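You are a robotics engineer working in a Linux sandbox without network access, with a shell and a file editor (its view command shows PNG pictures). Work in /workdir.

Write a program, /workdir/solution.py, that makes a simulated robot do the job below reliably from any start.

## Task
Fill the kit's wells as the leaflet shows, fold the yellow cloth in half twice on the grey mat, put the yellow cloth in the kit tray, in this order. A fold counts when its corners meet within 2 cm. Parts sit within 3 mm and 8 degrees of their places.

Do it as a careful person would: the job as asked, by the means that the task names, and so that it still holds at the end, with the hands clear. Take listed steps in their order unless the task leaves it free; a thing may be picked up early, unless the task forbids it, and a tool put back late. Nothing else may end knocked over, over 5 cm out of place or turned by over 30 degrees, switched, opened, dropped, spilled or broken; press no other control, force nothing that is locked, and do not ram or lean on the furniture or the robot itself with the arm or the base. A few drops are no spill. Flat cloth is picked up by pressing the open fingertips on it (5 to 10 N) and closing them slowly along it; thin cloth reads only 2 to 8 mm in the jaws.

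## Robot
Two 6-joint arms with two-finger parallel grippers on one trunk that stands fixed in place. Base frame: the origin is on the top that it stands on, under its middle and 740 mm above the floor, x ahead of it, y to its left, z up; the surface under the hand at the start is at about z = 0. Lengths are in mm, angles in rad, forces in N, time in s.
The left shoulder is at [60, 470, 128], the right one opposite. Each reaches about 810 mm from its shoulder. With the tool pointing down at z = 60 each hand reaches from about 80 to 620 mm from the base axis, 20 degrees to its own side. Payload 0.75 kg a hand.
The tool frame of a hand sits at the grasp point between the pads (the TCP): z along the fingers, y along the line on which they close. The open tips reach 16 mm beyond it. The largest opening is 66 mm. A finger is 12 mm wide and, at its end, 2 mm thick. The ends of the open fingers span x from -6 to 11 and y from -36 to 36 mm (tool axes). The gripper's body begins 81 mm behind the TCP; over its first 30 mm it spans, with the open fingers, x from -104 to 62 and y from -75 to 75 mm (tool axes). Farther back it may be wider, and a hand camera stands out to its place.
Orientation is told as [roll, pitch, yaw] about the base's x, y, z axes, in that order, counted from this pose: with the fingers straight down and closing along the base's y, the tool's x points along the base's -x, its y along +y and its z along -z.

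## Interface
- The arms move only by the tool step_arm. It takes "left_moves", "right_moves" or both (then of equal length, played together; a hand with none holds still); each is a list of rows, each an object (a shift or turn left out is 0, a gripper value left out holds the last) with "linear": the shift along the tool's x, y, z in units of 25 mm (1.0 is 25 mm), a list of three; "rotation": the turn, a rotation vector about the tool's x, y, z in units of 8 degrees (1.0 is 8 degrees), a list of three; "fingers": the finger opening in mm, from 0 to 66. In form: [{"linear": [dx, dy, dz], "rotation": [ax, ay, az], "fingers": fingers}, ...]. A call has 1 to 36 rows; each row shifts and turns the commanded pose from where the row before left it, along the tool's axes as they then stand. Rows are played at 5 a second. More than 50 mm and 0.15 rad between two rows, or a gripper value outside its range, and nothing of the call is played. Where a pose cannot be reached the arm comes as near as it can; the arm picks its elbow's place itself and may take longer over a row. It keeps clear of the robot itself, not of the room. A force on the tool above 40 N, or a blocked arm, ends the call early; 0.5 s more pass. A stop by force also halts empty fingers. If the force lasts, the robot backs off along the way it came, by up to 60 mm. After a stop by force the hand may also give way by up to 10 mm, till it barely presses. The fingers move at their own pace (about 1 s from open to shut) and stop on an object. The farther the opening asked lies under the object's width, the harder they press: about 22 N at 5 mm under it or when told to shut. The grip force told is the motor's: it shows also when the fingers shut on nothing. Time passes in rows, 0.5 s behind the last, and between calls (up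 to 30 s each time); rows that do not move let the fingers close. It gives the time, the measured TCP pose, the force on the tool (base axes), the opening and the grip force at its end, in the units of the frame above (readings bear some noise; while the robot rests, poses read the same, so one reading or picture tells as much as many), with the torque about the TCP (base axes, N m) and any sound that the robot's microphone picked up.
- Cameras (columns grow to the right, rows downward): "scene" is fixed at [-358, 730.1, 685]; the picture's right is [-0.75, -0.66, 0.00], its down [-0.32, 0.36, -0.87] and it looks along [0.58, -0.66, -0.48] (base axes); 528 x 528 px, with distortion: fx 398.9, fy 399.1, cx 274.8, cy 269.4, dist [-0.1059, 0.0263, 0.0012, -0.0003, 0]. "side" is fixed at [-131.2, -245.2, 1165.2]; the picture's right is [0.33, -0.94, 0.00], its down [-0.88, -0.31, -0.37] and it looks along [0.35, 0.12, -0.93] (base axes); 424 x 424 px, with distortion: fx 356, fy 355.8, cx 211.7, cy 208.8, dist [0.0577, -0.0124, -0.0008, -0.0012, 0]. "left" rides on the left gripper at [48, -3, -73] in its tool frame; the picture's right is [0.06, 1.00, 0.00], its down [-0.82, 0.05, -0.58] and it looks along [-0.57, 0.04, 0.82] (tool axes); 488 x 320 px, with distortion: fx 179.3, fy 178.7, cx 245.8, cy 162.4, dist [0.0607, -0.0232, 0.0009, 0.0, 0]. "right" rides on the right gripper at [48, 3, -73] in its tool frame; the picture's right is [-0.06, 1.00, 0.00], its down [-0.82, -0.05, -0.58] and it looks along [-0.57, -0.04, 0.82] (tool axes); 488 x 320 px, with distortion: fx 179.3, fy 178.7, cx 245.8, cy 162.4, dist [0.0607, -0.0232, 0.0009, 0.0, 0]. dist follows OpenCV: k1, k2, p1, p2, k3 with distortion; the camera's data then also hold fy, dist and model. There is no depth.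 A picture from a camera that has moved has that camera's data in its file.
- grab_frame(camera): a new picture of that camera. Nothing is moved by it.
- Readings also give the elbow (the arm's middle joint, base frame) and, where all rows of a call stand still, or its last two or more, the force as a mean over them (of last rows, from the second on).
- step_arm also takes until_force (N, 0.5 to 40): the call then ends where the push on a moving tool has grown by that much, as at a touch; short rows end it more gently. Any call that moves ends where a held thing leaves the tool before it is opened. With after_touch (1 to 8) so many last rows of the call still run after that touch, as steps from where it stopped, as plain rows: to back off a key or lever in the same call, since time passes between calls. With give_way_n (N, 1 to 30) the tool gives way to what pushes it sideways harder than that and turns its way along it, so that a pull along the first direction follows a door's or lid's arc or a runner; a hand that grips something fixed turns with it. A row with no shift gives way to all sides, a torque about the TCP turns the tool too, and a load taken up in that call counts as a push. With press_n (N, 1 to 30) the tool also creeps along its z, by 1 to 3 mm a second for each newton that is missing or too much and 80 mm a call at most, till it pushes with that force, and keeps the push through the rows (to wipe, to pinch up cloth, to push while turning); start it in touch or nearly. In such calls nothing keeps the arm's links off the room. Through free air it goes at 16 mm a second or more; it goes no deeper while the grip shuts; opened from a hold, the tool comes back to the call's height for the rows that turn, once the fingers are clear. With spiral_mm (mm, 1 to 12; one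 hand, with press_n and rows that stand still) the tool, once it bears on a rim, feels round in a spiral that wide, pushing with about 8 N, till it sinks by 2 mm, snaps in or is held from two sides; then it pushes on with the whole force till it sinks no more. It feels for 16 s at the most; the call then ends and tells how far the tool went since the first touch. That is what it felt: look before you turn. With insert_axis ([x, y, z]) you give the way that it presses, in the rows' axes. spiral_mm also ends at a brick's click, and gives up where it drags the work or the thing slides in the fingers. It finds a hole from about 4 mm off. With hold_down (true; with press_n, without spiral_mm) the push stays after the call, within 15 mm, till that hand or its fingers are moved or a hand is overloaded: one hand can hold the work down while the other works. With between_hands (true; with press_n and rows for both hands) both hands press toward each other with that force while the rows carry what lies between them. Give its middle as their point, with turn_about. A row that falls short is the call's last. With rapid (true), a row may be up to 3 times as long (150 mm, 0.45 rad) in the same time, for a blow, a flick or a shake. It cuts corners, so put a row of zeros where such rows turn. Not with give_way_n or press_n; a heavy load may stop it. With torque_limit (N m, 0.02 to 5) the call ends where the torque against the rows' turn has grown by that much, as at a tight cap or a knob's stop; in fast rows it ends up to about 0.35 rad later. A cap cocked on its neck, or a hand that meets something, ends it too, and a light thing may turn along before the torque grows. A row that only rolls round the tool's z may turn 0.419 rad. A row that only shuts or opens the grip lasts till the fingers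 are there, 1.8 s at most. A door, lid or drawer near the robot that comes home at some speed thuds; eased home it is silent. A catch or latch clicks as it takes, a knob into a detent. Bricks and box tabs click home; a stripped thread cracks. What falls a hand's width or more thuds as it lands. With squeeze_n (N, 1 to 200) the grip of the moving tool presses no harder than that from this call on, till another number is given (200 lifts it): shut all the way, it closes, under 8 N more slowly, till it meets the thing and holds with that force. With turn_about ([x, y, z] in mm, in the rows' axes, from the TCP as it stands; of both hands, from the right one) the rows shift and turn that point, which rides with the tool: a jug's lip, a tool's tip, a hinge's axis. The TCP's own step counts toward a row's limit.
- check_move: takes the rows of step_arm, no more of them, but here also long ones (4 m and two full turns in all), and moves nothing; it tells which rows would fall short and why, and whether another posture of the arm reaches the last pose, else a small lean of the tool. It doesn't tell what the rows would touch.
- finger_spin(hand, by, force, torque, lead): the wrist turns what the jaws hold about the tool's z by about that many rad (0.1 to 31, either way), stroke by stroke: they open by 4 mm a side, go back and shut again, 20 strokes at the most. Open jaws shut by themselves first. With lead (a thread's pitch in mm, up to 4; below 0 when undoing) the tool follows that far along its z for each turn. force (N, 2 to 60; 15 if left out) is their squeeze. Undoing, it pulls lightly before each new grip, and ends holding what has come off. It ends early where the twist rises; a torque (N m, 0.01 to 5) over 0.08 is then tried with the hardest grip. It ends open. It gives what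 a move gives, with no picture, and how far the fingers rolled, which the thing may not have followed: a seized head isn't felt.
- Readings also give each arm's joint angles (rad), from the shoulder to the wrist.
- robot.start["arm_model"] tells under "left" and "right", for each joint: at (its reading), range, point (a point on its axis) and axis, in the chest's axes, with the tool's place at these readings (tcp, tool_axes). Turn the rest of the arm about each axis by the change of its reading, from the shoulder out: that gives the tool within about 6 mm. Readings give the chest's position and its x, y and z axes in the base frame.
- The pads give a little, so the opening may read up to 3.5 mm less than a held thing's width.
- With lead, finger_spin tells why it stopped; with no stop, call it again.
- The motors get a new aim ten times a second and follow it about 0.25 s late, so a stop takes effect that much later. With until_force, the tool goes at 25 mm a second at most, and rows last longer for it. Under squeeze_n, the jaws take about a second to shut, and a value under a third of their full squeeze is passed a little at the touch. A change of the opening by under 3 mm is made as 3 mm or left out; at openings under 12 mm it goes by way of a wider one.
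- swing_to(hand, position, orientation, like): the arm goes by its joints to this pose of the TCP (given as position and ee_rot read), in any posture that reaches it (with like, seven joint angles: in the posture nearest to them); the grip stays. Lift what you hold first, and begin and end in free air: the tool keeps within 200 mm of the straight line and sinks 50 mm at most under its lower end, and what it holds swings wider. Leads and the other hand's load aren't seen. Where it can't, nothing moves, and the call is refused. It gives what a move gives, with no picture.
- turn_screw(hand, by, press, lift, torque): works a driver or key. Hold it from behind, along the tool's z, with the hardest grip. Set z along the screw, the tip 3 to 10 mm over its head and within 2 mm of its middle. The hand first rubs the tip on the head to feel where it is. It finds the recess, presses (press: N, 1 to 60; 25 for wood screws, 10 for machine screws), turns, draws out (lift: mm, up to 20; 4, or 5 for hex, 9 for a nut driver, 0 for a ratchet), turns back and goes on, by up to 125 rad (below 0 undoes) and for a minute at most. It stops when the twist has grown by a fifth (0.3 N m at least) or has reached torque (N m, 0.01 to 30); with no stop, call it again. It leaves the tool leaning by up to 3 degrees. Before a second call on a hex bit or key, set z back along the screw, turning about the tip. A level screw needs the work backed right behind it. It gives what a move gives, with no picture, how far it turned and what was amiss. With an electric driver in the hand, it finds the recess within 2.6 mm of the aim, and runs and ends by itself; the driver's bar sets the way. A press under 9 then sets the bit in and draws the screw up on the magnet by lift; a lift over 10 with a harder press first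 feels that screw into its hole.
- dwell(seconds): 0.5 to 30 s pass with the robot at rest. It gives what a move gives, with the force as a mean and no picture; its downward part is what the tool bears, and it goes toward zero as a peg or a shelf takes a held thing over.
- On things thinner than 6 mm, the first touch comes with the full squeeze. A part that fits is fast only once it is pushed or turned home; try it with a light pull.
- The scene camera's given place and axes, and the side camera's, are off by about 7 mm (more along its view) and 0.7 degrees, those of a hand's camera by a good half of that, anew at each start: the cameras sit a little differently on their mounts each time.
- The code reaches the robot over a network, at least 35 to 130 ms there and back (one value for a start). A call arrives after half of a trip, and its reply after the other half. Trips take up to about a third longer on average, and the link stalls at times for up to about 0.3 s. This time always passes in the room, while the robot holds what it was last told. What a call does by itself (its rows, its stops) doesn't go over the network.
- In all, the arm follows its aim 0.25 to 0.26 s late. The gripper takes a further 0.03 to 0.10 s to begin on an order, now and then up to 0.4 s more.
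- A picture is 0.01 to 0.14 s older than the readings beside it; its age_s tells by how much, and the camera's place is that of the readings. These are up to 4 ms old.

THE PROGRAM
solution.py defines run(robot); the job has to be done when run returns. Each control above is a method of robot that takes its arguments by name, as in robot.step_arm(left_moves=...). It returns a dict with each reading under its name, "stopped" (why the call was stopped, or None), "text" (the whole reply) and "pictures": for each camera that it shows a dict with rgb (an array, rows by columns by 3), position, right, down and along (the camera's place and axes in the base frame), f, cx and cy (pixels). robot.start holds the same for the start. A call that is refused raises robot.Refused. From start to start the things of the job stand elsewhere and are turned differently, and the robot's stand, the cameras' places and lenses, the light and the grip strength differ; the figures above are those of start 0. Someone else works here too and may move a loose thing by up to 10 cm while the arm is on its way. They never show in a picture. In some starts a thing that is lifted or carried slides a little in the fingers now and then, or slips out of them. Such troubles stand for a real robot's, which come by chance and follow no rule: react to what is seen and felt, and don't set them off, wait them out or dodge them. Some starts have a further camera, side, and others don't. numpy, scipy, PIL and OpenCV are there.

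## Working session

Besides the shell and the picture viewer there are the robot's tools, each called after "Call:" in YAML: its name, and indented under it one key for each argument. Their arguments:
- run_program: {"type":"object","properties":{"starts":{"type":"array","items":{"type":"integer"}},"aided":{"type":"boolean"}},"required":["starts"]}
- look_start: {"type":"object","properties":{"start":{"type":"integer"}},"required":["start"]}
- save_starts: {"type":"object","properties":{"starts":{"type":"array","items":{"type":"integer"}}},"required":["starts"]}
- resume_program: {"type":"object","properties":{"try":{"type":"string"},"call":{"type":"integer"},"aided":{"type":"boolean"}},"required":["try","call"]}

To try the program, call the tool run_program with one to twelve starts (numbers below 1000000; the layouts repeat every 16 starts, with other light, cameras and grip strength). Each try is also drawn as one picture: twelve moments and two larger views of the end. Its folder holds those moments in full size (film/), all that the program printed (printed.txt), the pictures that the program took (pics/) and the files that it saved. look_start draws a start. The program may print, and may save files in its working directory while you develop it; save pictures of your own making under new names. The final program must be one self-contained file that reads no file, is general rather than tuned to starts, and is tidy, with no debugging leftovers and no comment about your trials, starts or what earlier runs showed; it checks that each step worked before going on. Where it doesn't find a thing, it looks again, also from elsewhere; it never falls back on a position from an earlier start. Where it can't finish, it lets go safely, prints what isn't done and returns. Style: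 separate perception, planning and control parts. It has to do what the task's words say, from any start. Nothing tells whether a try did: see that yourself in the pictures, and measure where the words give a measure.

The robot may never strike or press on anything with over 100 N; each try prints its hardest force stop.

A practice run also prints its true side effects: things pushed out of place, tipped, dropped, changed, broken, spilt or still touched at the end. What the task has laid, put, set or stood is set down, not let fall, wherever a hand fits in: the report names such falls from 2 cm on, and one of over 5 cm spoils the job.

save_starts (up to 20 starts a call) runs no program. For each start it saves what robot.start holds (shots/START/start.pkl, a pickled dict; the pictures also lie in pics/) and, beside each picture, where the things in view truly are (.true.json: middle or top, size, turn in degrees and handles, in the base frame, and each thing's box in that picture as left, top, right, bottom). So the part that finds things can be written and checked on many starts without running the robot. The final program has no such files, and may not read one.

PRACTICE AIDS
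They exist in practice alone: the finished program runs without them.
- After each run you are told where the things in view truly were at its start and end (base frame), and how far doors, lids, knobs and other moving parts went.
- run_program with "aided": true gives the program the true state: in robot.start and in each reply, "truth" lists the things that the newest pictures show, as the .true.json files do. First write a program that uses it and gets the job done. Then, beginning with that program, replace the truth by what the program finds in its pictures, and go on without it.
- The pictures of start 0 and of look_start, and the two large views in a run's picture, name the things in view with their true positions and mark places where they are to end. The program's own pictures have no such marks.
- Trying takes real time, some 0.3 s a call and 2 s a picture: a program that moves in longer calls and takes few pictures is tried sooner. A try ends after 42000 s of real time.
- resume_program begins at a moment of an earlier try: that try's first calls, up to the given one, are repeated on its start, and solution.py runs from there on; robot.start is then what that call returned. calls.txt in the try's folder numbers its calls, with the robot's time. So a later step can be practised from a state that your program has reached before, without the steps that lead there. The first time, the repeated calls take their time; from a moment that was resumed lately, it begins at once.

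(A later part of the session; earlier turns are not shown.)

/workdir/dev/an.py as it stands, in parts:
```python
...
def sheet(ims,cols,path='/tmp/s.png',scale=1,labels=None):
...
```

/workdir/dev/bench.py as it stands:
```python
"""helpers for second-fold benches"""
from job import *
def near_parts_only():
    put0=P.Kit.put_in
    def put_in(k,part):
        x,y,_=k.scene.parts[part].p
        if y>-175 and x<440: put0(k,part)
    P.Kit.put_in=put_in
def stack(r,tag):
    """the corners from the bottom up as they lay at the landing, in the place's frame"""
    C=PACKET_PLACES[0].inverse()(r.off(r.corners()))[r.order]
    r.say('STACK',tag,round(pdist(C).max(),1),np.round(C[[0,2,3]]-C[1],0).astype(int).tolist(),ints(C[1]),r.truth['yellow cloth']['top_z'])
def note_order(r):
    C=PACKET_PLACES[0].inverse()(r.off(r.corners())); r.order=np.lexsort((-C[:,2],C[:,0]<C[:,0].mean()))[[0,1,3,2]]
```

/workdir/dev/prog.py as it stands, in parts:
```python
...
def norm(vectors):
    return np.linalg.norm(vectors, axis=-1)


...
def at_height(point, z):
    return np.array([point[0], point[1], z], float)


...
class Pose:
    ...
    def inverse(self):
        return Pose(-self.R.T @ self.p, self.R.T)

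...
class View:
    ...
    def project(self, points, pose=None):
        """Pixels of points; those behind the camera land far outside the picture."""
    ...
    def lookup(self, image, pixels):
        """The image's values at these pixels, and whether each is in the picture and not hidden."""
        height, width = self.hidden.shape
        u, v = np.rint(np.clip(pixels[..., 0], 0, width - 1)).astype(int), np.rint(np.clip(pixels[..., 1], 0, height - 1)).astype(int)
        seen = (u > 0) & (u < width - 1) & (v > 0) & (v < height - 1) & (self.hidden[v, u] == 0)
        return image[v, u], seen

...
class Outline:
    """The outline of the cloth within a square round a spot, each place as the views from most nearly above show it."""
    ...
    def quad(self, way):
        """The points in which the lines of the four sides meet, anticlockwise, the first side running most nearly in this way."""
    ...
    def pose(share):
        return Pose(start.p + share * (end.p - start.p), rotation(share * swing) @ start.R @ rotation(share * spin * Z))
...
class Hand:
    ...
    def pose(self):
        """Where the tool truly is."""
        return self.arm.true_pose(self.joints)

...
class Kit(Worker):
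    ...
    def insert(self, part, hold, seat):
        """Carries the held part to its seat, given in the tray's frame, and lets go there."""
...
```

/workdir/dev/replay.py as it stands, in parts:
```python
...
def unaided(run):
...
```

```bash
cd /workdir; sed -n 1,60p dev/an.py; cat dev/ab.py | head -70; cat dev/drykit.py; cat dev/mock.py
```

```text
import sys,pickle,glob
sys.path.insert(0,'/workdir/dev')
import numpy as np, cv2
from prog import *
import prog as P
np.set_printoptions(precision=1,suppress=True,linewidth=200)
def load(run):
    f=open(glob.glob(f'/workdir/runs/{run}*/log.pkl')[0] if 'start' not in run else f'/workdir/runs/{run}/log.pkl','rb'); L=dict(calls=[])
    while True:
        try: x=pickle.load(f)
        except (EOFError,pickle.UnpicklingError): break
        L.update(x) if 'keep' in x else L['calls'].append(x)
    if 'first' in L.get('keep',{}): L['calls'][0]=L['keep']['first']
    return L
def sheet(ims,cols,path='/tmp/s.png',scale=1,labels=None):
    ims=[np.clip(i,0,255).astype(np.uint8) for i in ims]
    ims=[np.dstack([i]*3) if i.ndim==2 else i for i in ims]
    if scale!=1: ims=[cv2.resize(i,None,fx=scale,fy=scale,interpolation=cv2.INTER_CUBIC if scale>1 else cv2.INTER_AREA) for i in ims]
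    h=max(i.shape[0] for i in ims); w=max(i.shape[1] for i in ims); rows=-(-len(ims)//cols)
    S=np.zeros((rows*h,cols*w,3),np.uint8)
    for k,i in enumerate(ims):
        i=i.copy()
        if labels: cv2.putText(i,str(labels[k]),(3,14),0,0.45,(255,0,255),1)
        S[k//cols*h:k//cols*h+i.shape[0],k%cols*w:k%cols*w+i.shape[1]]=i
    cv2.imwrite(path,S[...,::-1])
def dots(im,px,col=(255,0,0),s=1,r=1):
    for p in np.reshape(px,(-1,2)):
        if abs(p).max()<5000: cv2.circle(im,tuple(int(round(v*16)) for v in ((p+.5)*s-.5)),int(r*16),col,-1,cv2.LINE_AA,4)
def big(v,s): return cv2.resize(np.clip(v.rgb,0,255).astype(np.uint8),None,fx=s,fy=s,interpolation=cv2.INTER_CUBIC)
def grabs(L,cam=None):
    return [(i,c) for i,c in enumerate(L['calls']) if c['name']=='grab_frame' and (cam is None or c['kw']['camera']==cam)]
def rebuild(L,upto=None):
    """driver + hand views from a log"""
    class R: start=L['calls'][0]['reply']
    d=Driver(R()); views=[]; mounts={'left':[],'right':[]}
    for i,c in enumerate(L['calls'][:upto]):
        if c['name']=='grab_frame':
            cam=c['kw']['camera']; v=View(c['reply']['pictures'][cam]); v.index=i; v.truth=c['truth']
            if cam in d.hands:
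                h=d.hands[cam]; v.hand=cam; v.gap=h.gap; mounts[cam].append(h.read.inverse()*v.read_pose); views.append(v)
        elif 'left_position' in c['reply']: d.take(c['reply'])
    for n,a in d.arms.items():
        if mounts[n]: a.mount=Pose(np.mean([m.p for m in mounts[n]],0),Rotation.from_matrix([m.R for m in mounts[n]]).mean().as_matrix())
    for v in views: a=d.arms[v.hand]; v.joints=a.read_joints(v.read_pose*a.mount.inverse())
    return d,views
def calibrated(run):
    """log, scene, all hand views with calibrated poses"""
    L=load(run); d,views=rebuild(L); arms=L['keep']['arms']
    for v in views:
        a=arms[v.hand]; v.joints=a.read_joints(v.read_pose*a.mount.inverse()); v.pose=a.true_pose(v.joints)*a.true_mount(); v.hide_fingers(a.true_mount())
    return L,L['keep']['scene'],views
"""paired second-fold trials from a resumed moment; each resume pops one variant from exps/queue.txt"""
from bench import *
def pop():
    L=open('/workdir/exps/queue.txt').read().splitlines(); open('/workdir/exps/queue.txt','w').write('\n'.join(L[1:])); return L[0] if L else 'pass'
def revive(r,start,state):
    arms,scene,*rest=pickle.load(open(state,'rb'))
    scene.parts={[q for q in PARTS if q.name==p.name][0]:v for p,v in scene.parts.items()}; scene.seated=[q for q in PARTS if q.name in [p.name for p in scene.seated]]
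    class R: pass
    R.start=pickle.load(open(f'/workdir/shots/{start}/start.pkl','rb')); d=Driver(R); d.robot=r; d.arms=arms
    for n,h in d.hands.items(): h.arm=arms[n]
    d.take(r.dwell(seconds=0.5))
    for n in d.hands: d.synchronise(n)
    r.grab_frame(camera='scene'); tc=r.truth['kit tray']['centre']; r.off=scene.tray*placed(tc[0],tc[1],0).inverse(); r.d=d
    r.keep.update(arms=arms,scene=scene,off=r.off,looks=[],snaps=[])
    return (d,scene,*rest)
V=dict(off={'left':0,'right':0},force=8,gap=44)
def trial(start,state):
    def body(r):
        variant=pop(); exec(variant,globals()); r.say('VARIANT',variant)
        d,scene,o=revive(r,start,state); fs=P.folding_stops
        def stops(line,spots,place,way):
            S=fs(line,spots,place,way)
            for n in S:
                for s in S[n][:2]: s.point=s.point+V['off'][n]*line.R[:,0]
            return S
        P.folding_stops=stops
        move=next(ClothPlanner(d.arms,scene).second_folds(o)); g=Grips(d,scene); sw=move.sweeps; move.force=V['force']; sw['right'].gap=V['gap']
        f0=line_across(*(sw[n].poses[1](TIP) for n in ('left','right')))[0]
        r.say('before',ints(f0.inverse()(r.off(r.corners()))))
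        def snap(tag):
            n0=len(r.calls); r.grab_frame(camera='scene')
            if tag.endswith(('down','pinch')): d.look('left')
            r.keep['snaps'].append((tag,n0,len(r.calls)))
            f=PACKET_PLACES[0] if tag.endswith(('land','left','hang')) else f0
            if tag.endswith('land'): note_order(r)
            r.say(tag,ints(f.inverse()(r.off(r.corners()))),[ints(f.inverse()(d.hands[n].pose(TIP))) for n in sorted(sw)],[d.hands[n].gap for n in sorted(sw)],r.truth['yellow cloth']['top_z'])
        P.SNAP=snap
        g.driver.move({n:s.poses[0].shifted(HOVER*Z) for n,s in sw.items()},gaps={n:s.gap for n,s in sw.items()})
        g.lay(move); stack(r,variant)
        [d.look(n) for n in sw]
    return harnessed(body)
def landing(start,state):
    """from the hang on; V['legs'] = where to stop and log"""
    def body(r):
        variant=pop(); exec(variant,globals()); r.say('VARIANT',variant)
        d,scene,o=revive(r,start,state); g=Grips(d,scene); line,half=middle_line(o,o.long_way(gate_of(scene).R[:,0])); place=PACKET_PLACES[0]
        stops=folding_stops(line*Pose(ARCH_DRAW*Y),{"right":half-ARCH_INSETS["right"],"left":ARCH_INSETS["left"]-half},place,P.PACKET_WAY)
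        move=next(ClothPlanner(d.arms,scene).second_folds(o)); sw=move.sweeps; r.order=V.get('order',[0,3,2,1])
        for n in sw:
            for k,(shift,tilt) in V.get(n,{}).items():
                p=sw[n].poses[k]; sw[n].poses[k]=(Pose(p(TIP))*Pose([0,0,0],rotation(tilt*DEG*place.R[:,1]))*Pose(-p(TIP))*p).shifted(place.R@np.array(shift,float))
        def log(tag):
            r.grab_frame(camera='scene'); C=place.inverse()(r.off(r.corners()))
            r.say(tag,round(pdist(C).max(),1),'T1-B1',ints(C[0]-C[1]),ints(C),[ints(place.inverse()(d.hands[n].pose(TIP))) for n in sorted(sw)],[d.hands[n].gap for n in sorted(sw)],r.truth['yellow cloth']['top_z'])
        log('hang'); k=3
        for end in V.get('legs',[])+[len(sw['left'].poses)]:
            d.move({n:s.poses[k:end] for n,s in sw.items()},speed=V.get('speed',105)); log(f'stop{end-4}'); k=end
        d.settle({n:s.poses[-1] for n,s in sw.items()},tolerance=1.5,tries=2,upright=1); log('land')
        for tag,steps in V.get('after',[]):
            base={n:d.hands[n].goal for n in sw}
            d.move({n:[base[n].shifted(place.R@np.array(s[n] if isinstance(s,dict) else s,float)) for s in steps] for n in sw},speed=V.get('speed2',80)); log(tag)
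        g.let_go(sw,V.get('draw',14)); log('left'); d.look('left')
    return harnessed(body)
def arch(start,state,order=(0,1,2,3)):
    """from the raised arch on"""
    def body(r):
        variant=pop(); exec(variant,globals()); r.say('VARIANT',variant)
        d,scene,o=revive(r,start,state); g=Grips(d,scene); place=PACKET_PLACES[0]; line,half=middle_line(o,o.long_way(gate_of(scene).R[:,0]))
        sw=next(ClothPlanner(d.arms,scene).second_folds(o)).sweeps; L=sw['left']
        L.poses[1]=L.poses[1].shifted(line.R@[V['off']['left'],V.get('inset',0),V.get('up',0)]); L.poses[2:]=[p.shifted(V.get('inset',0)*unit(R(TIP)-p(TIP))) for p,R in zip(L.poses[2:],sw['right'].poses[2:])]
"""drykit.py LAYOUT: every branch of the parts' course on the kinematic mock, with perception stubbed"""
import sys; sys.path.insert(0,'/workdir/dev')
from mock import *
np.set_printoptions(precision=1,suppress=True,linewidth=200)
P.LOG=lambda *a: a[0] in ('HINDERED','again') and print('   ',*a)
S=pickle.load(open('/workdir/dev/scenes.pkl','rb')); k=int(sys.argv[1])
arms,sc=S[k]; import json,glob
T={t['name']:t for f in glob.glob(f'/workdir/shots/{k}/pics/*.true.json') for t in (lambda j: j if isinstance(j,list) else j.get('things',j.get('truth')))(json.load(open(f))) if 'centre' in t}
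where={p:Pose(at_height(T[p.name]['centre'],0)) for p in PARTS}; sc.parts={p:where[p] for p in PARTS[1:]}; sc.seated=[]
m=Mock(pickle.load(open(f'/workdir/shots/{k}/start.pkl','rb'))); d=Driver(m)
for n,h in d.hands.items(): h.arm=d.arms[n]=arms[n]
kit=Kit(d,sc); cur=[None]; put0=kit.put_in
def put(part): cur[0]=part; put0(part); print(part.name,'in',round(m.t))
kit.put_in=put; rep0=m.reply
def reply():
    r=rep0()
    if m.gap['right']<1 and cur[0]: r['right_finger_gap']=2*cur[0].radius_at(cur[0].grip_height)-3; r['right_gripper_force']=30
    return r
m.reply=reply
def script(answers,default):
    return lambda *a,**kw: default(*a,**kw) if not answers or answers.pop(0) else None
P.search_part=script([0,1,0,1],lambda v,p,s: where[p]); P.fit_resting_part=script([1,0],lambda v,p,pose: pose)
P.fit_held_part=script([1,0],lambda v,p,t,h: h); P.fit_tray=script([1,1,1,1,1,0,0,0,1],lambda v,t,spread=3: t); P.find_tray=lambda v: sc.tray.shifted(10*X)
P.is_seen_at=script([1,0,1,0,0],lambda *a: True)
P.survey=lambda d_: (_ for _ in ()).throw(Unfinished('test'))
d.move({'right':PARKS['right']}); kit.fill(); kit.check_tray(); m.gap['right']=0; d.take(m.reply()); d.retire(); print(m.gap,d.hands['right'].pose.p); P.run(m)
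"""kinematic stand-in for the robot, to find exceptions without a sim"""
import sys,pickle,copy; sys.path.insert(0,'/workdir/dev')
import numpy as np
import prog as P
from prog import *
class Mock:
    class Refused(Exception): pass
    def __init__(s,start):
        s.start=start; s.t=0; s.pose={}; s.gap={}; s.mount={}
        for n in ('left','right'):
            r,p,y=start[n+'_ee_rot']; s.pose[n]=tool_pose(start[n+'_position'],y,p,r); s.gap[n]=66.; s.mount[n]=s.pose[n].inverse()*View(start['pictures'][n]).read_pose
    def reply(s):
        d=dict(time=s.t,stopped=None,text='')
        for n,p in s.pose.items():
            d.update({n+'_position':p.p.tolist(),n+'_ee_rot':Rotation.from_matrix(p.R@POINTING_DOWN).as_euler('xyz').tolist(),n+'_finger_gap':max(s.gap[n],5.),n+'_wrist_force':[0,0,0],n+'_gripper_force':30*(s.gap[n]<5)})
        return d
    def step_arm(s,**kw):
        for n in s.pose:
            rows=kw.get(n+'_moves',[]); assert len(rows)<=36
            for row in rows:
                l,a=np.array(row.get('linear',[0,0,0.]))*25,np.array(row.get('rotation',[0,0,0.]))*8*DEG; assert norm(l)<=50 and norm(a)<=.15
                s.pose[n]=s.pose[n]*Pose(l,rotation(a)); s.gap[n]=row.get('fingers',s.gap[n])
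        s.t+=.5+.2*max(len(kw.get(n+'_moves',[])) for n in s.pose); return s.reply()
    def swing_to(s,hand,position,orientation): s.pose[hand]=tool_pose(position,*orientation[::-1]); return s.reply()
    def dwell(s,seconds): return s.reply()
    def grab_frame(s,camera):
        pic=dict(s.start['pictures'][camera])
        if camera in s.pose:
            c=s.pose[camera]*s.mount[camera]; pic.update(position=c.p.tolist(),right=c.R[:,0].tolist(),down=c.R[:,1].tolist(),along=c.R[:,2].tolist())
        return dict(s.reply(),pictures={camera:pic})
def outline_of(pose,hx,hy):
    o=Outline.__new__(Outline); o.origin=at_height(pose.p,1.5)-[400,400,0]; tips=pose([[-hx,-hy,0],[hx,-hy,0],[hx,hy,0],[-hx,hy,0]])
    o.mask=cv2.fillPoly(np.zeros((800,800),np.uint8),[np.int32(np.rint((tips-o.origin)[:,:2]))],1); c=cv2.findContours(o.mask,cv2.RETR_EXTERNAL,cv2.CHAIN_APPROX_NONE)[0][0]
    o.area=cv2.contourArea(c); o.centre=pose.p; o.points=o.origin*[1,1,0]+o.evened(c[::-1,0]); o.sure=np.ones(len(o.points),bool); o.has_moved=lambda v: False
    return o
```

```bash
cd /workdir; (time python3 dev/replay.py 045_start217) 2>&1 | tail -70
```

```text
0 [124 170s] l 4 [212 108] 23 [110 163 167 177] 19.4 59.7 []
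1 [140 190s] l 4 [293 198] 70 [149 275 295 317] 30.3 15.9 []
2 [156 212s] l 4 [217 101] 82 [228 262 301 304] 12.6 18.7 []
3 [184 271s] l 4 [260 146] 77 [204 270 294 296] 12.8 7.6 []
4 [200 292s] l 4 [213 139] 85 [226 293 295 308] 17.2 12.6 []
5 [216 313s] l 4 [257 134] 84 [228 290 299 303] 14.2 16.5 []
6 [232 334s] l 4 [204 122] 88 [240 293 293 312] 15.1 15.6 []
7 [258 388s] l 4 [208 202] 85 [261 264 292 296] 2.5 13.8 []
8 [274 409s] l 4 [254 200] 95 [290 294 294 294] 2.1 14.2 []
9 [290 430s] l 4 [194 187] 95 [287 294 295 297] 2.6 13.5 []
10 [306 450s] l 4 [255 184] 94 [288 293 295 296] 2.6 13.5 []
11 [322 471s] l 4 [273 155] 96 [293 294 295 296] 0.9 10.9 []
12 [338 489s] l 4 [259 170] 96 [292 292 296 296] 1.0 11.8 []
13 [354 510s] l 4 [234 132] 95 [291 293 294 297] 1.8 11.3 []
14 [383 560s] l 4 [208 108] 49 [145 148 300 303] 1.3 6.1 [1]
15 [416 628s] l 4 [192  94] 25 [147 149 152 162] 3.5 11.3 []
16 [448 682s] l 4 [249 338] 41 [153 162 217 316] 35.2 15.4 []
17 [464 701s] l 4 [238 156] 46 [140 150 282 309] 9.7 21.9 []
18 [502 788s] l 4 [201 208] 86 [263 267 292 294] 0.8 14.5 []
19 [518 809s] l 4 [247 207] 95 [290 293 295 295] 0.5 14.8 []
20 [534 830s] l 4 [187 205] 95 [289 293 294 296] 1.0 14.6 []
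21 [550 850s] l 4 [248 203] 95 [291 292 295 295] 0.4 14.1 []
22 [566 871s] l 4 [221 142] 95 [291 292 295 296] 0.8 14.2 []
23 [582 897s] l 4 [254 176] 95 [292 294 295 296] 0.9 13.7 []
24 [598 918s] l 4 [237 142] 95 [291 293 295 295] 1.2 13.5 []
25 [614 936s] l 4 [257 177] 95 [290 293 296 296] 1.8 13.0 []
26 [643 991s] l 4 [200 209] 87 [264 265 293 298] 0.7 15.0 []
27 [659 1012s] l 4 [247 208] 95 [290 294 295 296] 1.0 14.3 []
28 [675 1034s] l 4 [215 136] 95 [292 293 293 296] 0.9 14.1 []
29 [691 1060s] l 4 [258 176] 95 [291 292 296 296] 1.2 13.7 []
30 [707 1080s] l 4 [238 143] 95 [292 294 294 294] 0.6 14.0 []
31 [723 1098s] l 4 [252 163] 96 [292 293 295 297] 1.1 13.1 []
32 [751 1148s] l 4 [202 206] 86 [263 265 293 297] 1.1 14.3 []
33 [767 1168s] l 4 [247 203] 95 [289 294 295 296] 1.2 14.2 []
34 [796 1222s] l 4 [202 117] 48 [146 148 288 303] 3.6 5.3 [1]
35 [830 1282s] l 4 [194  97] 25 [149 150 151 154] 2.2 9.3 []
36 [863 1342s] l 4 [249 329] 40 [155 155 215 309] 34.1 20.2 []
37 [879 1362s] l 4 [242 163] 47 [141 149 294 303] 3.1 11.7 [1]
38 [905 1426s] l 4 [207 213] 84 [261 263 288 294] 1.2 16.6 []
39 [921 1446s] l 4 [253 214] 94 [290 291 294 295] 0.6 16.5 []
40 [937 1467s] l 4 [195 212] 94 [286 295 295 297] 1.5 15.3 []
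41 [953 1488s] l 4 [255 228] 94 [289 291 294 296] 0.4 15.8 []
42 [969 1510s] l 4 [211 147] 95 [292 292 294 296] 0.7 16.0 []
43 [985 1536s] l 4 [252 183] 95 [291 291 294 296] 1.9 15.2 []
44 [1001 1557s] l 4 [215 125] 95 [293 293 294 295] 1.2 14.7 []
45 [1017 1576s] l 4 [261 174] 95 [290 291 295 297] 2.2 14.1 []
46 [1047 1629s] l 4 [210 198] 86 [262 265 294 297] 1.5 14.3 []
47 [1063 1649s] l 4 [256 194] 95 [290 294 294 295] 1.4 14.8 []
48 [1079 1670s] l 4 [197 199] 95 [290 293 294 297] 0.9 14.0 []
49 [1095 1691s] l 4 [254 133] 95 [293 293 295 296] 0.7 13.8 []
50 [1111 1709s] l 4 [233 173] 96 [290 293 296 298] 1.0 14.1 []
51 [1127 1730s] l 4 [257 150] 96 [293 293 294 296] 0.4 14.0 []
52 [1143 1748s] l 4 [250 166] 96 [291 292 296 298] 1.1 13.4 []
53 [1170 1800s] l 4 [202 118] 49 [148 148 295 301] 1.6 3.8 [1]
54 [1203 1864s] l 4 [197  96] 25 [147 150 151 158] 2.6 10.7 []
55 [1239 1935s] l 4 [255 326] 37 [125 155 238 246] 6.0 21.1 []
56 [1255 1954s] l 4 [240 178] 48 [145 148 294 298] 2.0 6.7 [1]
57 [1281 2012s] l 4 [200 206] 87 [262 268 292 296] 1.2 16.6 []
58 [1297 2033s] l 4 [247 204] 95 [290 293 294 296] 1.1 14.4 []
59 [1313 2054s] l 4 [207 129] 95 [293 293 294 295] 1.1 14.1 []
60 [1329 2073s] l 4 [253 175] 95 [291 292 295 297] 2.0 13.7 []

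real	0m16.260s
user	0m15.100s
sys	0m1.300s
```

View /tmp/s.png

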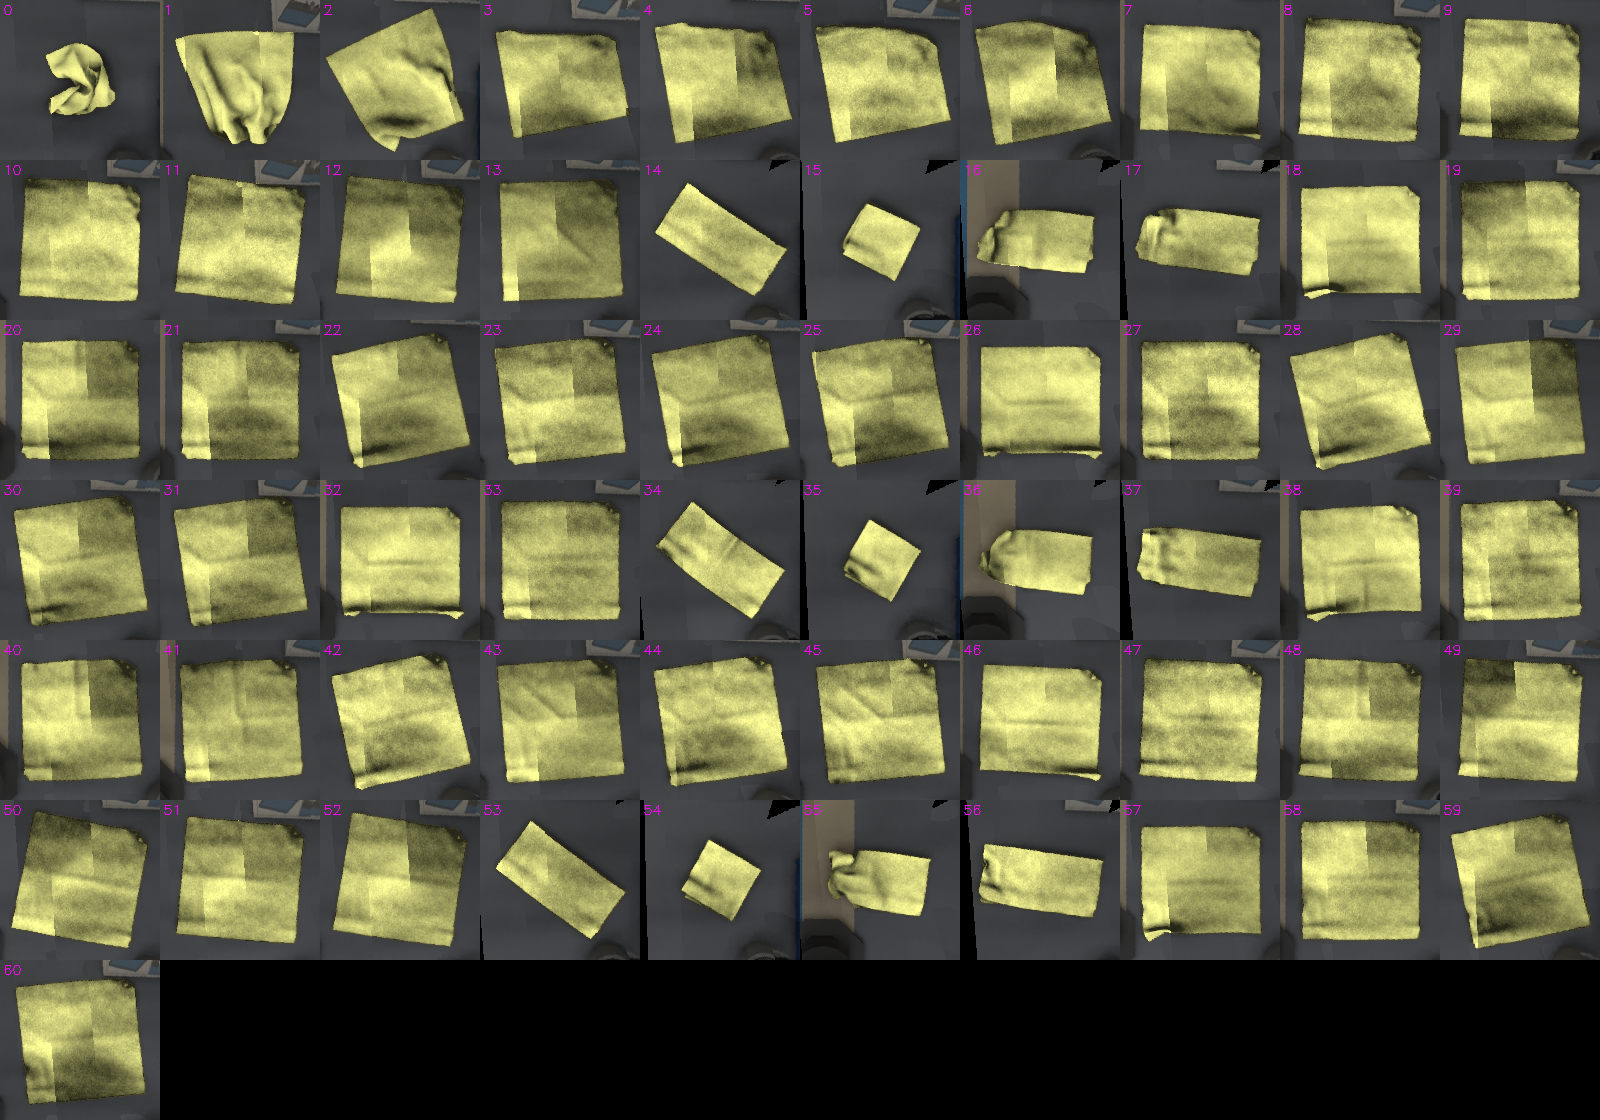

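```bash
cd /workdir; ls runs/045_start217 | head; ls runs/045_start217/film | head -30; for s in $(ls -d runs/04[2-4]_start* runs/03[6-9]_start* runs/04[01]_start*); do n=${s##*start}; if [ $((n%16)) = 9 ]; then echo == $s; grep -E "RESULT|LOOK" $s/log.txt | cut -c1-230 | head -16; fi; done
```

```text
cal.pkl
calls.txt
film
film.png
pics
printed.txt
solution.py
00_0s.png
01_80s.png
02_130s.png
03_209s.png
04_330s.png
05_510s.png
06_712s.png
07_929s.png
08_1143s.png
09_1411s.png
10_1738s.png
11_2081s.png
== runs/037_start121
[137 176s] LOOK none 4 [[128, 182, 4], [180, 106, 1], [150, 92, 33], [276, 198, 1]] [46, 93, 97, 132, 149, 167] 0.25 59.0 | seen 22 [111, 160, 162, 177] 18.3 58.2 not
[153 198s] LOOK pull 4 [[153, 243, 41], [182, 106, 4], [417, 66, 1], [397, 363, 1]] [145, 238, 275, 298, 321, 335] 0.73 43.0 | seen 70 [147, 276, 299, 318] 31.3 16.0 not
[169 226s] LOOK pull 4 [[21, 98, 1], [164, -46, 1], [387, 20, 1], [248, 282, 2]] [203, 232, 292, 296, 338, 374] 0.86 28.0 | seen 82 [225, 262, 303, 307] 13.6 18.4 not
[199 288s] LOOK spread away 4 [[107, 286, 1], [145, -5, 8], [383, 19, 1], [345, 311, 1]] [239, 239, 294, 295, 374, 384] 0.89 16.0 | seen 85 [260, 261, 294, 295] 0.4 5.5 not
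[215 310s] LOOK slide near 4 [[48, 278, 1], [89, -14, 8], [368, 25, 1], [304, 306, 1]] [258, 282, 288, 294, 386, 407] 0.94 19.0 | seen 90 [271, 284, 291, 293] 2.0 7.0 not
[231 333s] LOOK slide away 4 [[74, 296, 1], [152, 16, 8], [404, 83, 1], [304, 346, 1]] [236, 261, 282, 291, 364, 393] 0.92 25.0 | seen 88 [269, 277, 289, 294] 2.5 13.2 not
[247 354s] LOOK slide near 4 [[14, 281, 1], [96, -1, 8], [372, 78, 1], [278, 350, 1]] [273, 287, 287, 293, 395, 411] 0.97 19.0 | seen 93 [273, 292, 292, 305] 5.5 8.2 not
[263 381s] LOOK pull 4 [[106, 366, 1], [112, 72, 8], [393, 79, 1], [373, 369, 1]] [267, 281, 291, 294, 396, 406] 0.94 16.0 | seen 91 [275, 284, 293, 296] 2.8 13.3 not
[279 404s] LOOK pull 4 [[177, 319, 1], [127, 31, 8], [412, -24, 1], [412, 269, 5]] [240, 290, 292, 293, 371, 416] 0.94 16.0 | seen 90 [264, 288, 292, 296] 4.4 7.2 not
[295 423s] LOOK pull 4 [[116, 349, 1], [97, 53, 8], [384, 27, 1], [378, 316, 1]] [264, 288, 289, 297, 385, 419] 0.98 15.0 | seen 95 [288, 294, 294, 295] 2.0 9.7 ok
[321 475s] RESULT first fold pairs [4, 8, 296, 296, 298, 298] C [[-135, 149, 6], [-128, -147, 12], [-132, -149, 5], [-131, 149, 4]] 12.0 | seen 49 [148, 148, 297, 298] 0.8 4.7 ok
[364 542s] RESULT second fold pairs [29, 30, 59, 68, 86, 89] C [[-134, -66, 1], [-107, -79, 1], [-143, 1, 3], [-166, -16, 1]] 26.0 | seen 28 [142, 155, 161, 173] 8.5 24.7 not
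[385 583s] LOOK hang 4 [[366, 337, 1], [197, 203, 1], [222, 199, 8], [387, 329, 1]] [22, 26, 200, 211, 216, 229] 0.41 38.0 | seen 38 [127, 169, 216, 304] 32.8 15.2 not
[401 607s] LOOK pull 4 [[241, 203, 1], [99, 42, 1], [140, 50, 2], [273, 188, 1]] [35, 42, 183, 191, 214, 226] 0.44 33.0 | seen 42 [148, 156, 244, 307] 28.6 17.4 not
[417 628s] LOOK pull 4 [[100, 355, 2], [108, 97, 8], [145, 155, 1], [138, 363, 1]] [39, 69, 205, 208, 258, 268] 0.46 34.0 | seen 42 [158, 166, 232, 330] 43.7 20.1 not
[433 653s] LOOK pull 4 [[160, 168, 2], [304, -5, 7], [314, 68, 1], [183, 200, 1]] [39, 74, 183, 186, 224, 238] 0.45 30.0 | seen 42 [151, 179, 215, 315] 37.1 15.0 not
== runs/038_start137
[116 152s] LOOK none 4 [[127, 183, 4], [180, 106, 1], [150, 92, 33], [275, 198, 1]] [46, 93, 97, 132, 149, 167] 0.25 59.0 | seen 23 [112, 161, 165, 178] 19.4 60.2 not
[132 174s] LOOK pull 4 [[135, 237, 40], [181, 106, 4], [417, 79, 1], [379, 375, 2]] [143, 237, 282, 298, 325, 333] 0.74 44.0 | seen 71 [151, 280, 289, 318] 22.0 16.1 not
[148 198s] LOOK pull 4 [[37, 105, 1], [168, -62, 1], [396, 9, 1], [269, 274, 2]] [212, 239, 288, 294, 351, 372] 0.87 31.0 | seen 82 [242, 255, 301, 302] 15.2 28.0 not
[164 218s] LOOK pull 4 [[93, 280, 2], [157, -2, 7], [413, 49, 3], [382, 345, 1]] [260, 288, 295, 297, 393, 413] 0.97 19.0 | seen 92 [280, 289, 292, 298] 4.7 13.5 not
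[180 240s] LOOK pull 4 [[68, 258, 1], [98, -32, 9], [390, 2, 1], [358, 295, 1]] [292, 292, 294, 295, 412, 418] 0.99 9.0 | seen 95 [288, 293, 293, 294] 2.5 3.4 ok
[209 297s] RESULT first fold pairs [6, 9, 293, 294, 298, 299] C [[-135, 137, 4], [-112, -155, 10], [-107, -159, 4], [-130, 139, 1]] 15.0 | seen 49 [147, 148, 295, 299] 1.0 4.4 ok
[249 366s] RESULT second fold pairs [5, 23, 24, 54, 57, 60] C [[-96, -99, 1], [-65, -54, 2], [-114, -82, 1], [-116, -86, 3]] 28.0 | seen 26 [146, 150, 154, 164] 4.2 13.7 ok
[276 401s] RESULT stow pairs [6, 7, 9, 38, 42, 43] C [[-113, -75, 7], [-140, -49, 5], [-141, -43, 6], [-143, -44, 12]] 24.0 | seen 26 [138, 144, 167, 172] 10.5 22.1 not
== runs/040_start153
== runs/041_start169
[136 175s] LOOK none 4 [[127, 182, 4], [180, 106, 1], [150, 92, 33], [275, 198, 1]] [46, 93, 97, 132, 149, 167] 0.25 59.0 | seen 22 [112, 159, 160, 177] 17.8 58.7 not
[152 198s] LOOK pull 4 [[151, 241, 41], [182, 107, 5], [416, 64, 1], [398, 362, 2]] [142, 239, 278, 298, 321, 334] 0.74 43.0 | seen 70 [150, 272, 295, 317] 30.6 15.6 not
[168 220s] LOOK pull 4 [[37, 126, 1], [176, -35, 1], [399, 19, 1], [279, 290, 2]] [213, 230, 293, 296, 341, 378] 0.85 29.0 | seen 81 [222, 257, 303, 304] 14.0 23.6 not
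[197 277s] LOOK spread away 4 [[158, -11, 3], [341, 60, 1], [388, 314, 1], [119, 286, 2]] [196, 258, 270, 300, 317, 398] 0.82 25.0 | seen 78 [214, 269, 292, 296] 11.6 10.1 not
[213 300s] LOOK slide near 4 [[102, -19, 3], [333, 59, 3], [350, 314, 3], [57, 278, 2]] [244, 256, 295, 300, 352, 415] 0.91 26.0 | seen 87 [239, 293, 294, 302] 13.1 8.5 not
[229 322s] LOOK slide away 4 [[166, -8, 4], [379, 70, 1], [412, 324, 2], [120, 285, 2]] [227, 257, 295, 297, 337, 413] 0.91 20.0 | seen 86 [236, 292, 296, 302] 12.6 11.2 not
[245 345s] LOOK slide near 4 [[105, -19, 4], [376, 63, 7], [352, 317, 4], [60, 277, 2]] [255, 283, 295, 299, 382, 416] 0.98 21.0 | seen 93 [280, 294, 296, 296] 3.2 19.1 not
[261 367s] LOOK pull 4 [[133, -52, 4], [405, 2, 20], [402, 265, 3], [108, 244, 2]] [264, 278, 295, 297, 384, 416] 0.99 20.0 | seen 94 [282, 294, 295, 298] 2.5 13.1 not
[277 388s] LOOK pull 4 [[53, 55, 3], [332, 23, 22], [395, 293, 4], [104, 347, 2]] [278, 281, 296, 297, 397, 416] 1.0 22.0 | seen 96 [293, 294, 294, 295] 0.9 12.9 not
[293 409s] LOOK pull 4 [[87, 17, 3], [369, 18, 23], [399, 292, 3], [107, 314, 2]] [276, 283, 293, 299, 397, 416] 1.0 23.0 | seen 95 [291, 294, 295, 296] 1.4 12.1 not
[321 464s] RESULT first fold pairs [6, 44, 267, 269, 297, 299] C [[-132, -150, 5], [-102, -118, 1], [-131, 149, 2], [-136, 147, 6]] 12.0 | seen 49 [147, 147, 296, 298] 1.2 3.3 ok
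[356 537s] RESULT second fold pairs [7, 25, 25, 27, 32, 32] C [[-90, -92, 1], [-87, -69, 9], [-110, -88, 16], [-108, -89, 22]] 22.0 | seen 25 [147, 151, 151, 151] 2.1 3.8 ok
[392 577s] RESULT smooth pairs [7, 25, 26, 27, 30, 30] C [[-119, -73, 1], [-110, -50, 10], [-134, -65, 19], [-130, -66, 25]] 25.0 | seen 25 [148, 150, 150, 152] 1.3 6.7 ok
[427 636s] LOOK peel 4 [[154, 183, 11], [175, 188, 1], [183, 282, 1], [209, 449, 1]] [24, 94, 104, 169, 263, 272] 0.38 40.0 | seen 36 [112, 164, 220, 301] 46.6 18.9 not
[463 722s] LOOK spread near 4 [[61, 72, 1], [321, 95, 10], [328, 373, 1], [121, 278, 1]] [215, 228, 260, 271, 278, 402] 0.92 17.0 | seen 87 [232, 286, 294, 298] 13.8 36.6 not
[479 744s] LOOK slide away 4 [[105, 70, 1], [379, 95, 11], [388, 373, 1], [149, 283, 1]] [217, 255, 274, 278, 297, 414] 0.95 18.0 | seen 91 [236, 295, 303, 308] 12.3 25.8 not
== runs/042_start185
[123 163s] LOOK none 4 [[127, 182, 4], [179, 106, 1], [149, 92, 33], [275, 198, 1]] [46, 93, 97, 132, 149, 167] 0.25 59.0 | seen 23 [113, 161, 164, 178] 19.1 58.3 not
[139 183s] LOOK pull 4 [[150, 240, 41], [181, 107, 5], [416, 64, 1], [398, 360, 1]] [141, 239, 279, 297, 322, 333] 0.74 43.0 | seen 70 [148, 275, 294, 317] 29.1 16.3 not
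[155 211s] LOOK pull 4 [[31, 103, 1], [159, -52, 1], [386, 0, 1], [268, 272, 2]] [201, 233, 290, 296, 342, 369] 0.85 28.0 | seen 81 [226, 254, 303, 309] 15.4 20.7 not
[183 257s] LOOK spread away 4 [[106, 295, 1], [130, 4, 8], [392, 24, 1], [342, 309, 1]] [236, 263, 289, 292, 371, 394] 0.89 25.0 | seen 86 [261, 266, 291, 294] 1.0 4.4 not
[199 278s] LOOK slide near 4 [[48, 292, 1], [73, -1, 8], [359, 23, 7], [345, 310, 1]] [287, 287, 294, 298, 412, 413] 0.99 12.0 | seen 95 [290, 292, 294, 295] 0.8 6.3 ok
[227 330s] RESULT first fold pairs [4, 14, 292, 293, 297, 299] C [[-137, 145, 4], [-126, -148, 15], [-127, -154, 2], [-134, 143, 2]] 15.0 | seen 49 [148, 149, 295, 298] 1.9 7.0 ok
[260 394s] RESULT second fold pairs [2, 7, 8, 17, 20, 22] C [[-106, -92, 7], [-91, -77, 1], [-106, -86, 1], [-105, -91, 6]] 23.0 | seen 25 [146, 150, 151, 151] 3.3 3.0 ok
[289 426s] RESULT stow pairs [2, 5, 6, 9, 10, 12] C [[-140, -52, 15], [-135, -49, 5], [-140, -49, 7], [-140, -51, 13]] 18.0 | seen 24 [146, 147, 147, 149] 1.8 2.4 ok
== runs/044_start201
[73 109s] LOOK none 4 [[127, 181, 4], [180, 105, 1], [150, 91, 33], [275, 197, 1]] [46, 93, 97, 132, 149, 167] 0.25 59.0 | seen 22 [113, 158, 160, 175] 15.2 56.2 not
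[89 130s] LOOK pull 4 [[136, 236, 40], [181, 106, 4], [417, 78, 1], [380, 372, 1]] [142, 238, 282, 296, 324, 332] 0.75 44.0 | seen 70 [146, 278, 290, 319] 23.9 18.7 not
[105 154s] LOOK pull 4 [[49, 97, 2], [164, -76, 4], [397, 4, 1], [274, 271, 2]] [208, 246, 284, 293, 360, 363] 0.87 33.0 | seen 83 [242, 257, 297, 301] 14.0 19.8 not
[121 175s] LOOK pull 4 [[94, 280, 2], [161, -1, 7], [413, 52, 3], [384, 347, 2]] [258, 289, 297, 298, 392, 414] 0.97 19.0 | seen 92 [278, 288, 294, 299] 5.4 11.0 not
[137 197s] LOOK pull 4 [[71, 260, 2], [100, -31, 8], [393, 4, 1], [362, 297, 2]] [293, 293, 294, 295, 412, 419] 0.99 8.0 | seen 94 [288, 292, 293, 293] 2.7 3.1 ok
[163 248s] RESULT first fold pairs [5, 10, 293, 294, 298, 299] C [[-136, 144, 4], [-128, -150, 10], [-129, -149, 5], [-128, 149, 1]] 12.0 | seen 49 [147, 149, 294, 298] 1.8 3.6 ok
[219 378s] RESULT second fold pairs [2, 4, 131, 131, 132, 132] C [[-119, -71, 3], [-118, -71, 1], [-171, 49, 1], [-173, 48, 4]] 33.0 | seen 30 [134, 144, 178, 202] 28.6 44.4 not
```

```bash
cd /workdir; cat dev/orth.py; cat > /tmp/curl.py <<'E'
import sys; sys.path.insert(0,'/workdir/dev')
from replay import *
arms,sc,views,looks=unaided('045_start217'); ims=[];labels=[]
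for k in (3,4,7,9,12,13,19,25,33,41,52):
    L=looks[k]; spot=np.mean([v.pose.p for v in L],0); o=Outline(L,sc,at_height(spot,0),400,2); tip=o.quad(X)[1]
    near=[v for v in views if L[0].call-12<v.call<=L[-1].call+14]
    def sz(v):
        px=v.project(tip); ok=v.lookup(v.hidden,px)[1] and 20<px[0]<468 and 20<px[1]<300
        return norm(v.pose.p-tip) if ok else 1e9
    for v in sorted(near,key=sz)[:2]:
        px=v.project(tip+[-10,10,0]); d=v.pose.inverse()(tip)[2]; h=max(int(179*55/d),8)
        im=cv2.getRectSubPix(np.ascontiguousarray(v.rgb8),(2*h,2*h),tuple(map(float,px))); ims.append(cv2.resize(im,(260,260),interpolation=cv2.INTER_CUBIC)); labels.append(f'{k} {v.pic}{v.hand[0]} {d:.0f}')
sheet(ims,6,labels=labels)
E
python3 /tmp/curl.py
```

```text
import sys; sys.path.insert(0,'/workdir/dev')
from an import *
def top(views,mid,half,cell,z=4):
    ax=np.arange(half,-half,-cell); G=grid(mid[0]+ax,mid[1]+ax,[z]); acc=np.zeros((len(G),3)); W=np.zeros(len(G))
    for v in views:
        px=v.project(G); c,seen=v.lookup(v.rgb,px); d=G-v.pose.p
        w=seen*(abs(d[:,2])/norm(d)**2*400)**30; acc+=c*w[:,None]; W+=w
    return (acc/np.maximum(W,1e-60)[:,None]).reshape(len(ax),len(ax),3).astype(np.uint8).copy()
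def tops(run,pat,half=175,cell=1.0):
    L,sc,vs=calibrated(run); off=L['keep']['off']
    for tag,a,b in L['keep'].get('looks',[]):
        if __import__('re').search(pat,tag):
            t=L['calls'][b-1]['truth']['yellow cloth']; C=off(np.array(t['own_corners'])); mid=off(np.array(t['centre']))
            im=top([v for v in vs if a<=v.index<b],mid,half,cell)
            for k,c in enumerate(C):
                p=((mid+half-c)[[1,0]]/cell).astype(int); cv2.circle(im,tuple(p),3,(255,0,0),1); cv2.putText(im,f'{k}:{c[2]:.0f}',tuple(p+[5,5]),0,0.36,(200,0,0),1)
            yield im,f"{run[9:]} {tag} {b} {t['lies_open']} t{t['top_z']:.0f}"
if __name__=='__main__':
    r=[x for run in sys.argv[5:] for x in tops(run,sys.argv[1],float(sys.argv[3]),float(sys.argv[4]))]
    sheet([x[0] for x in r],int(sys.argv[2]),labels=[x[1] for x in r])
```

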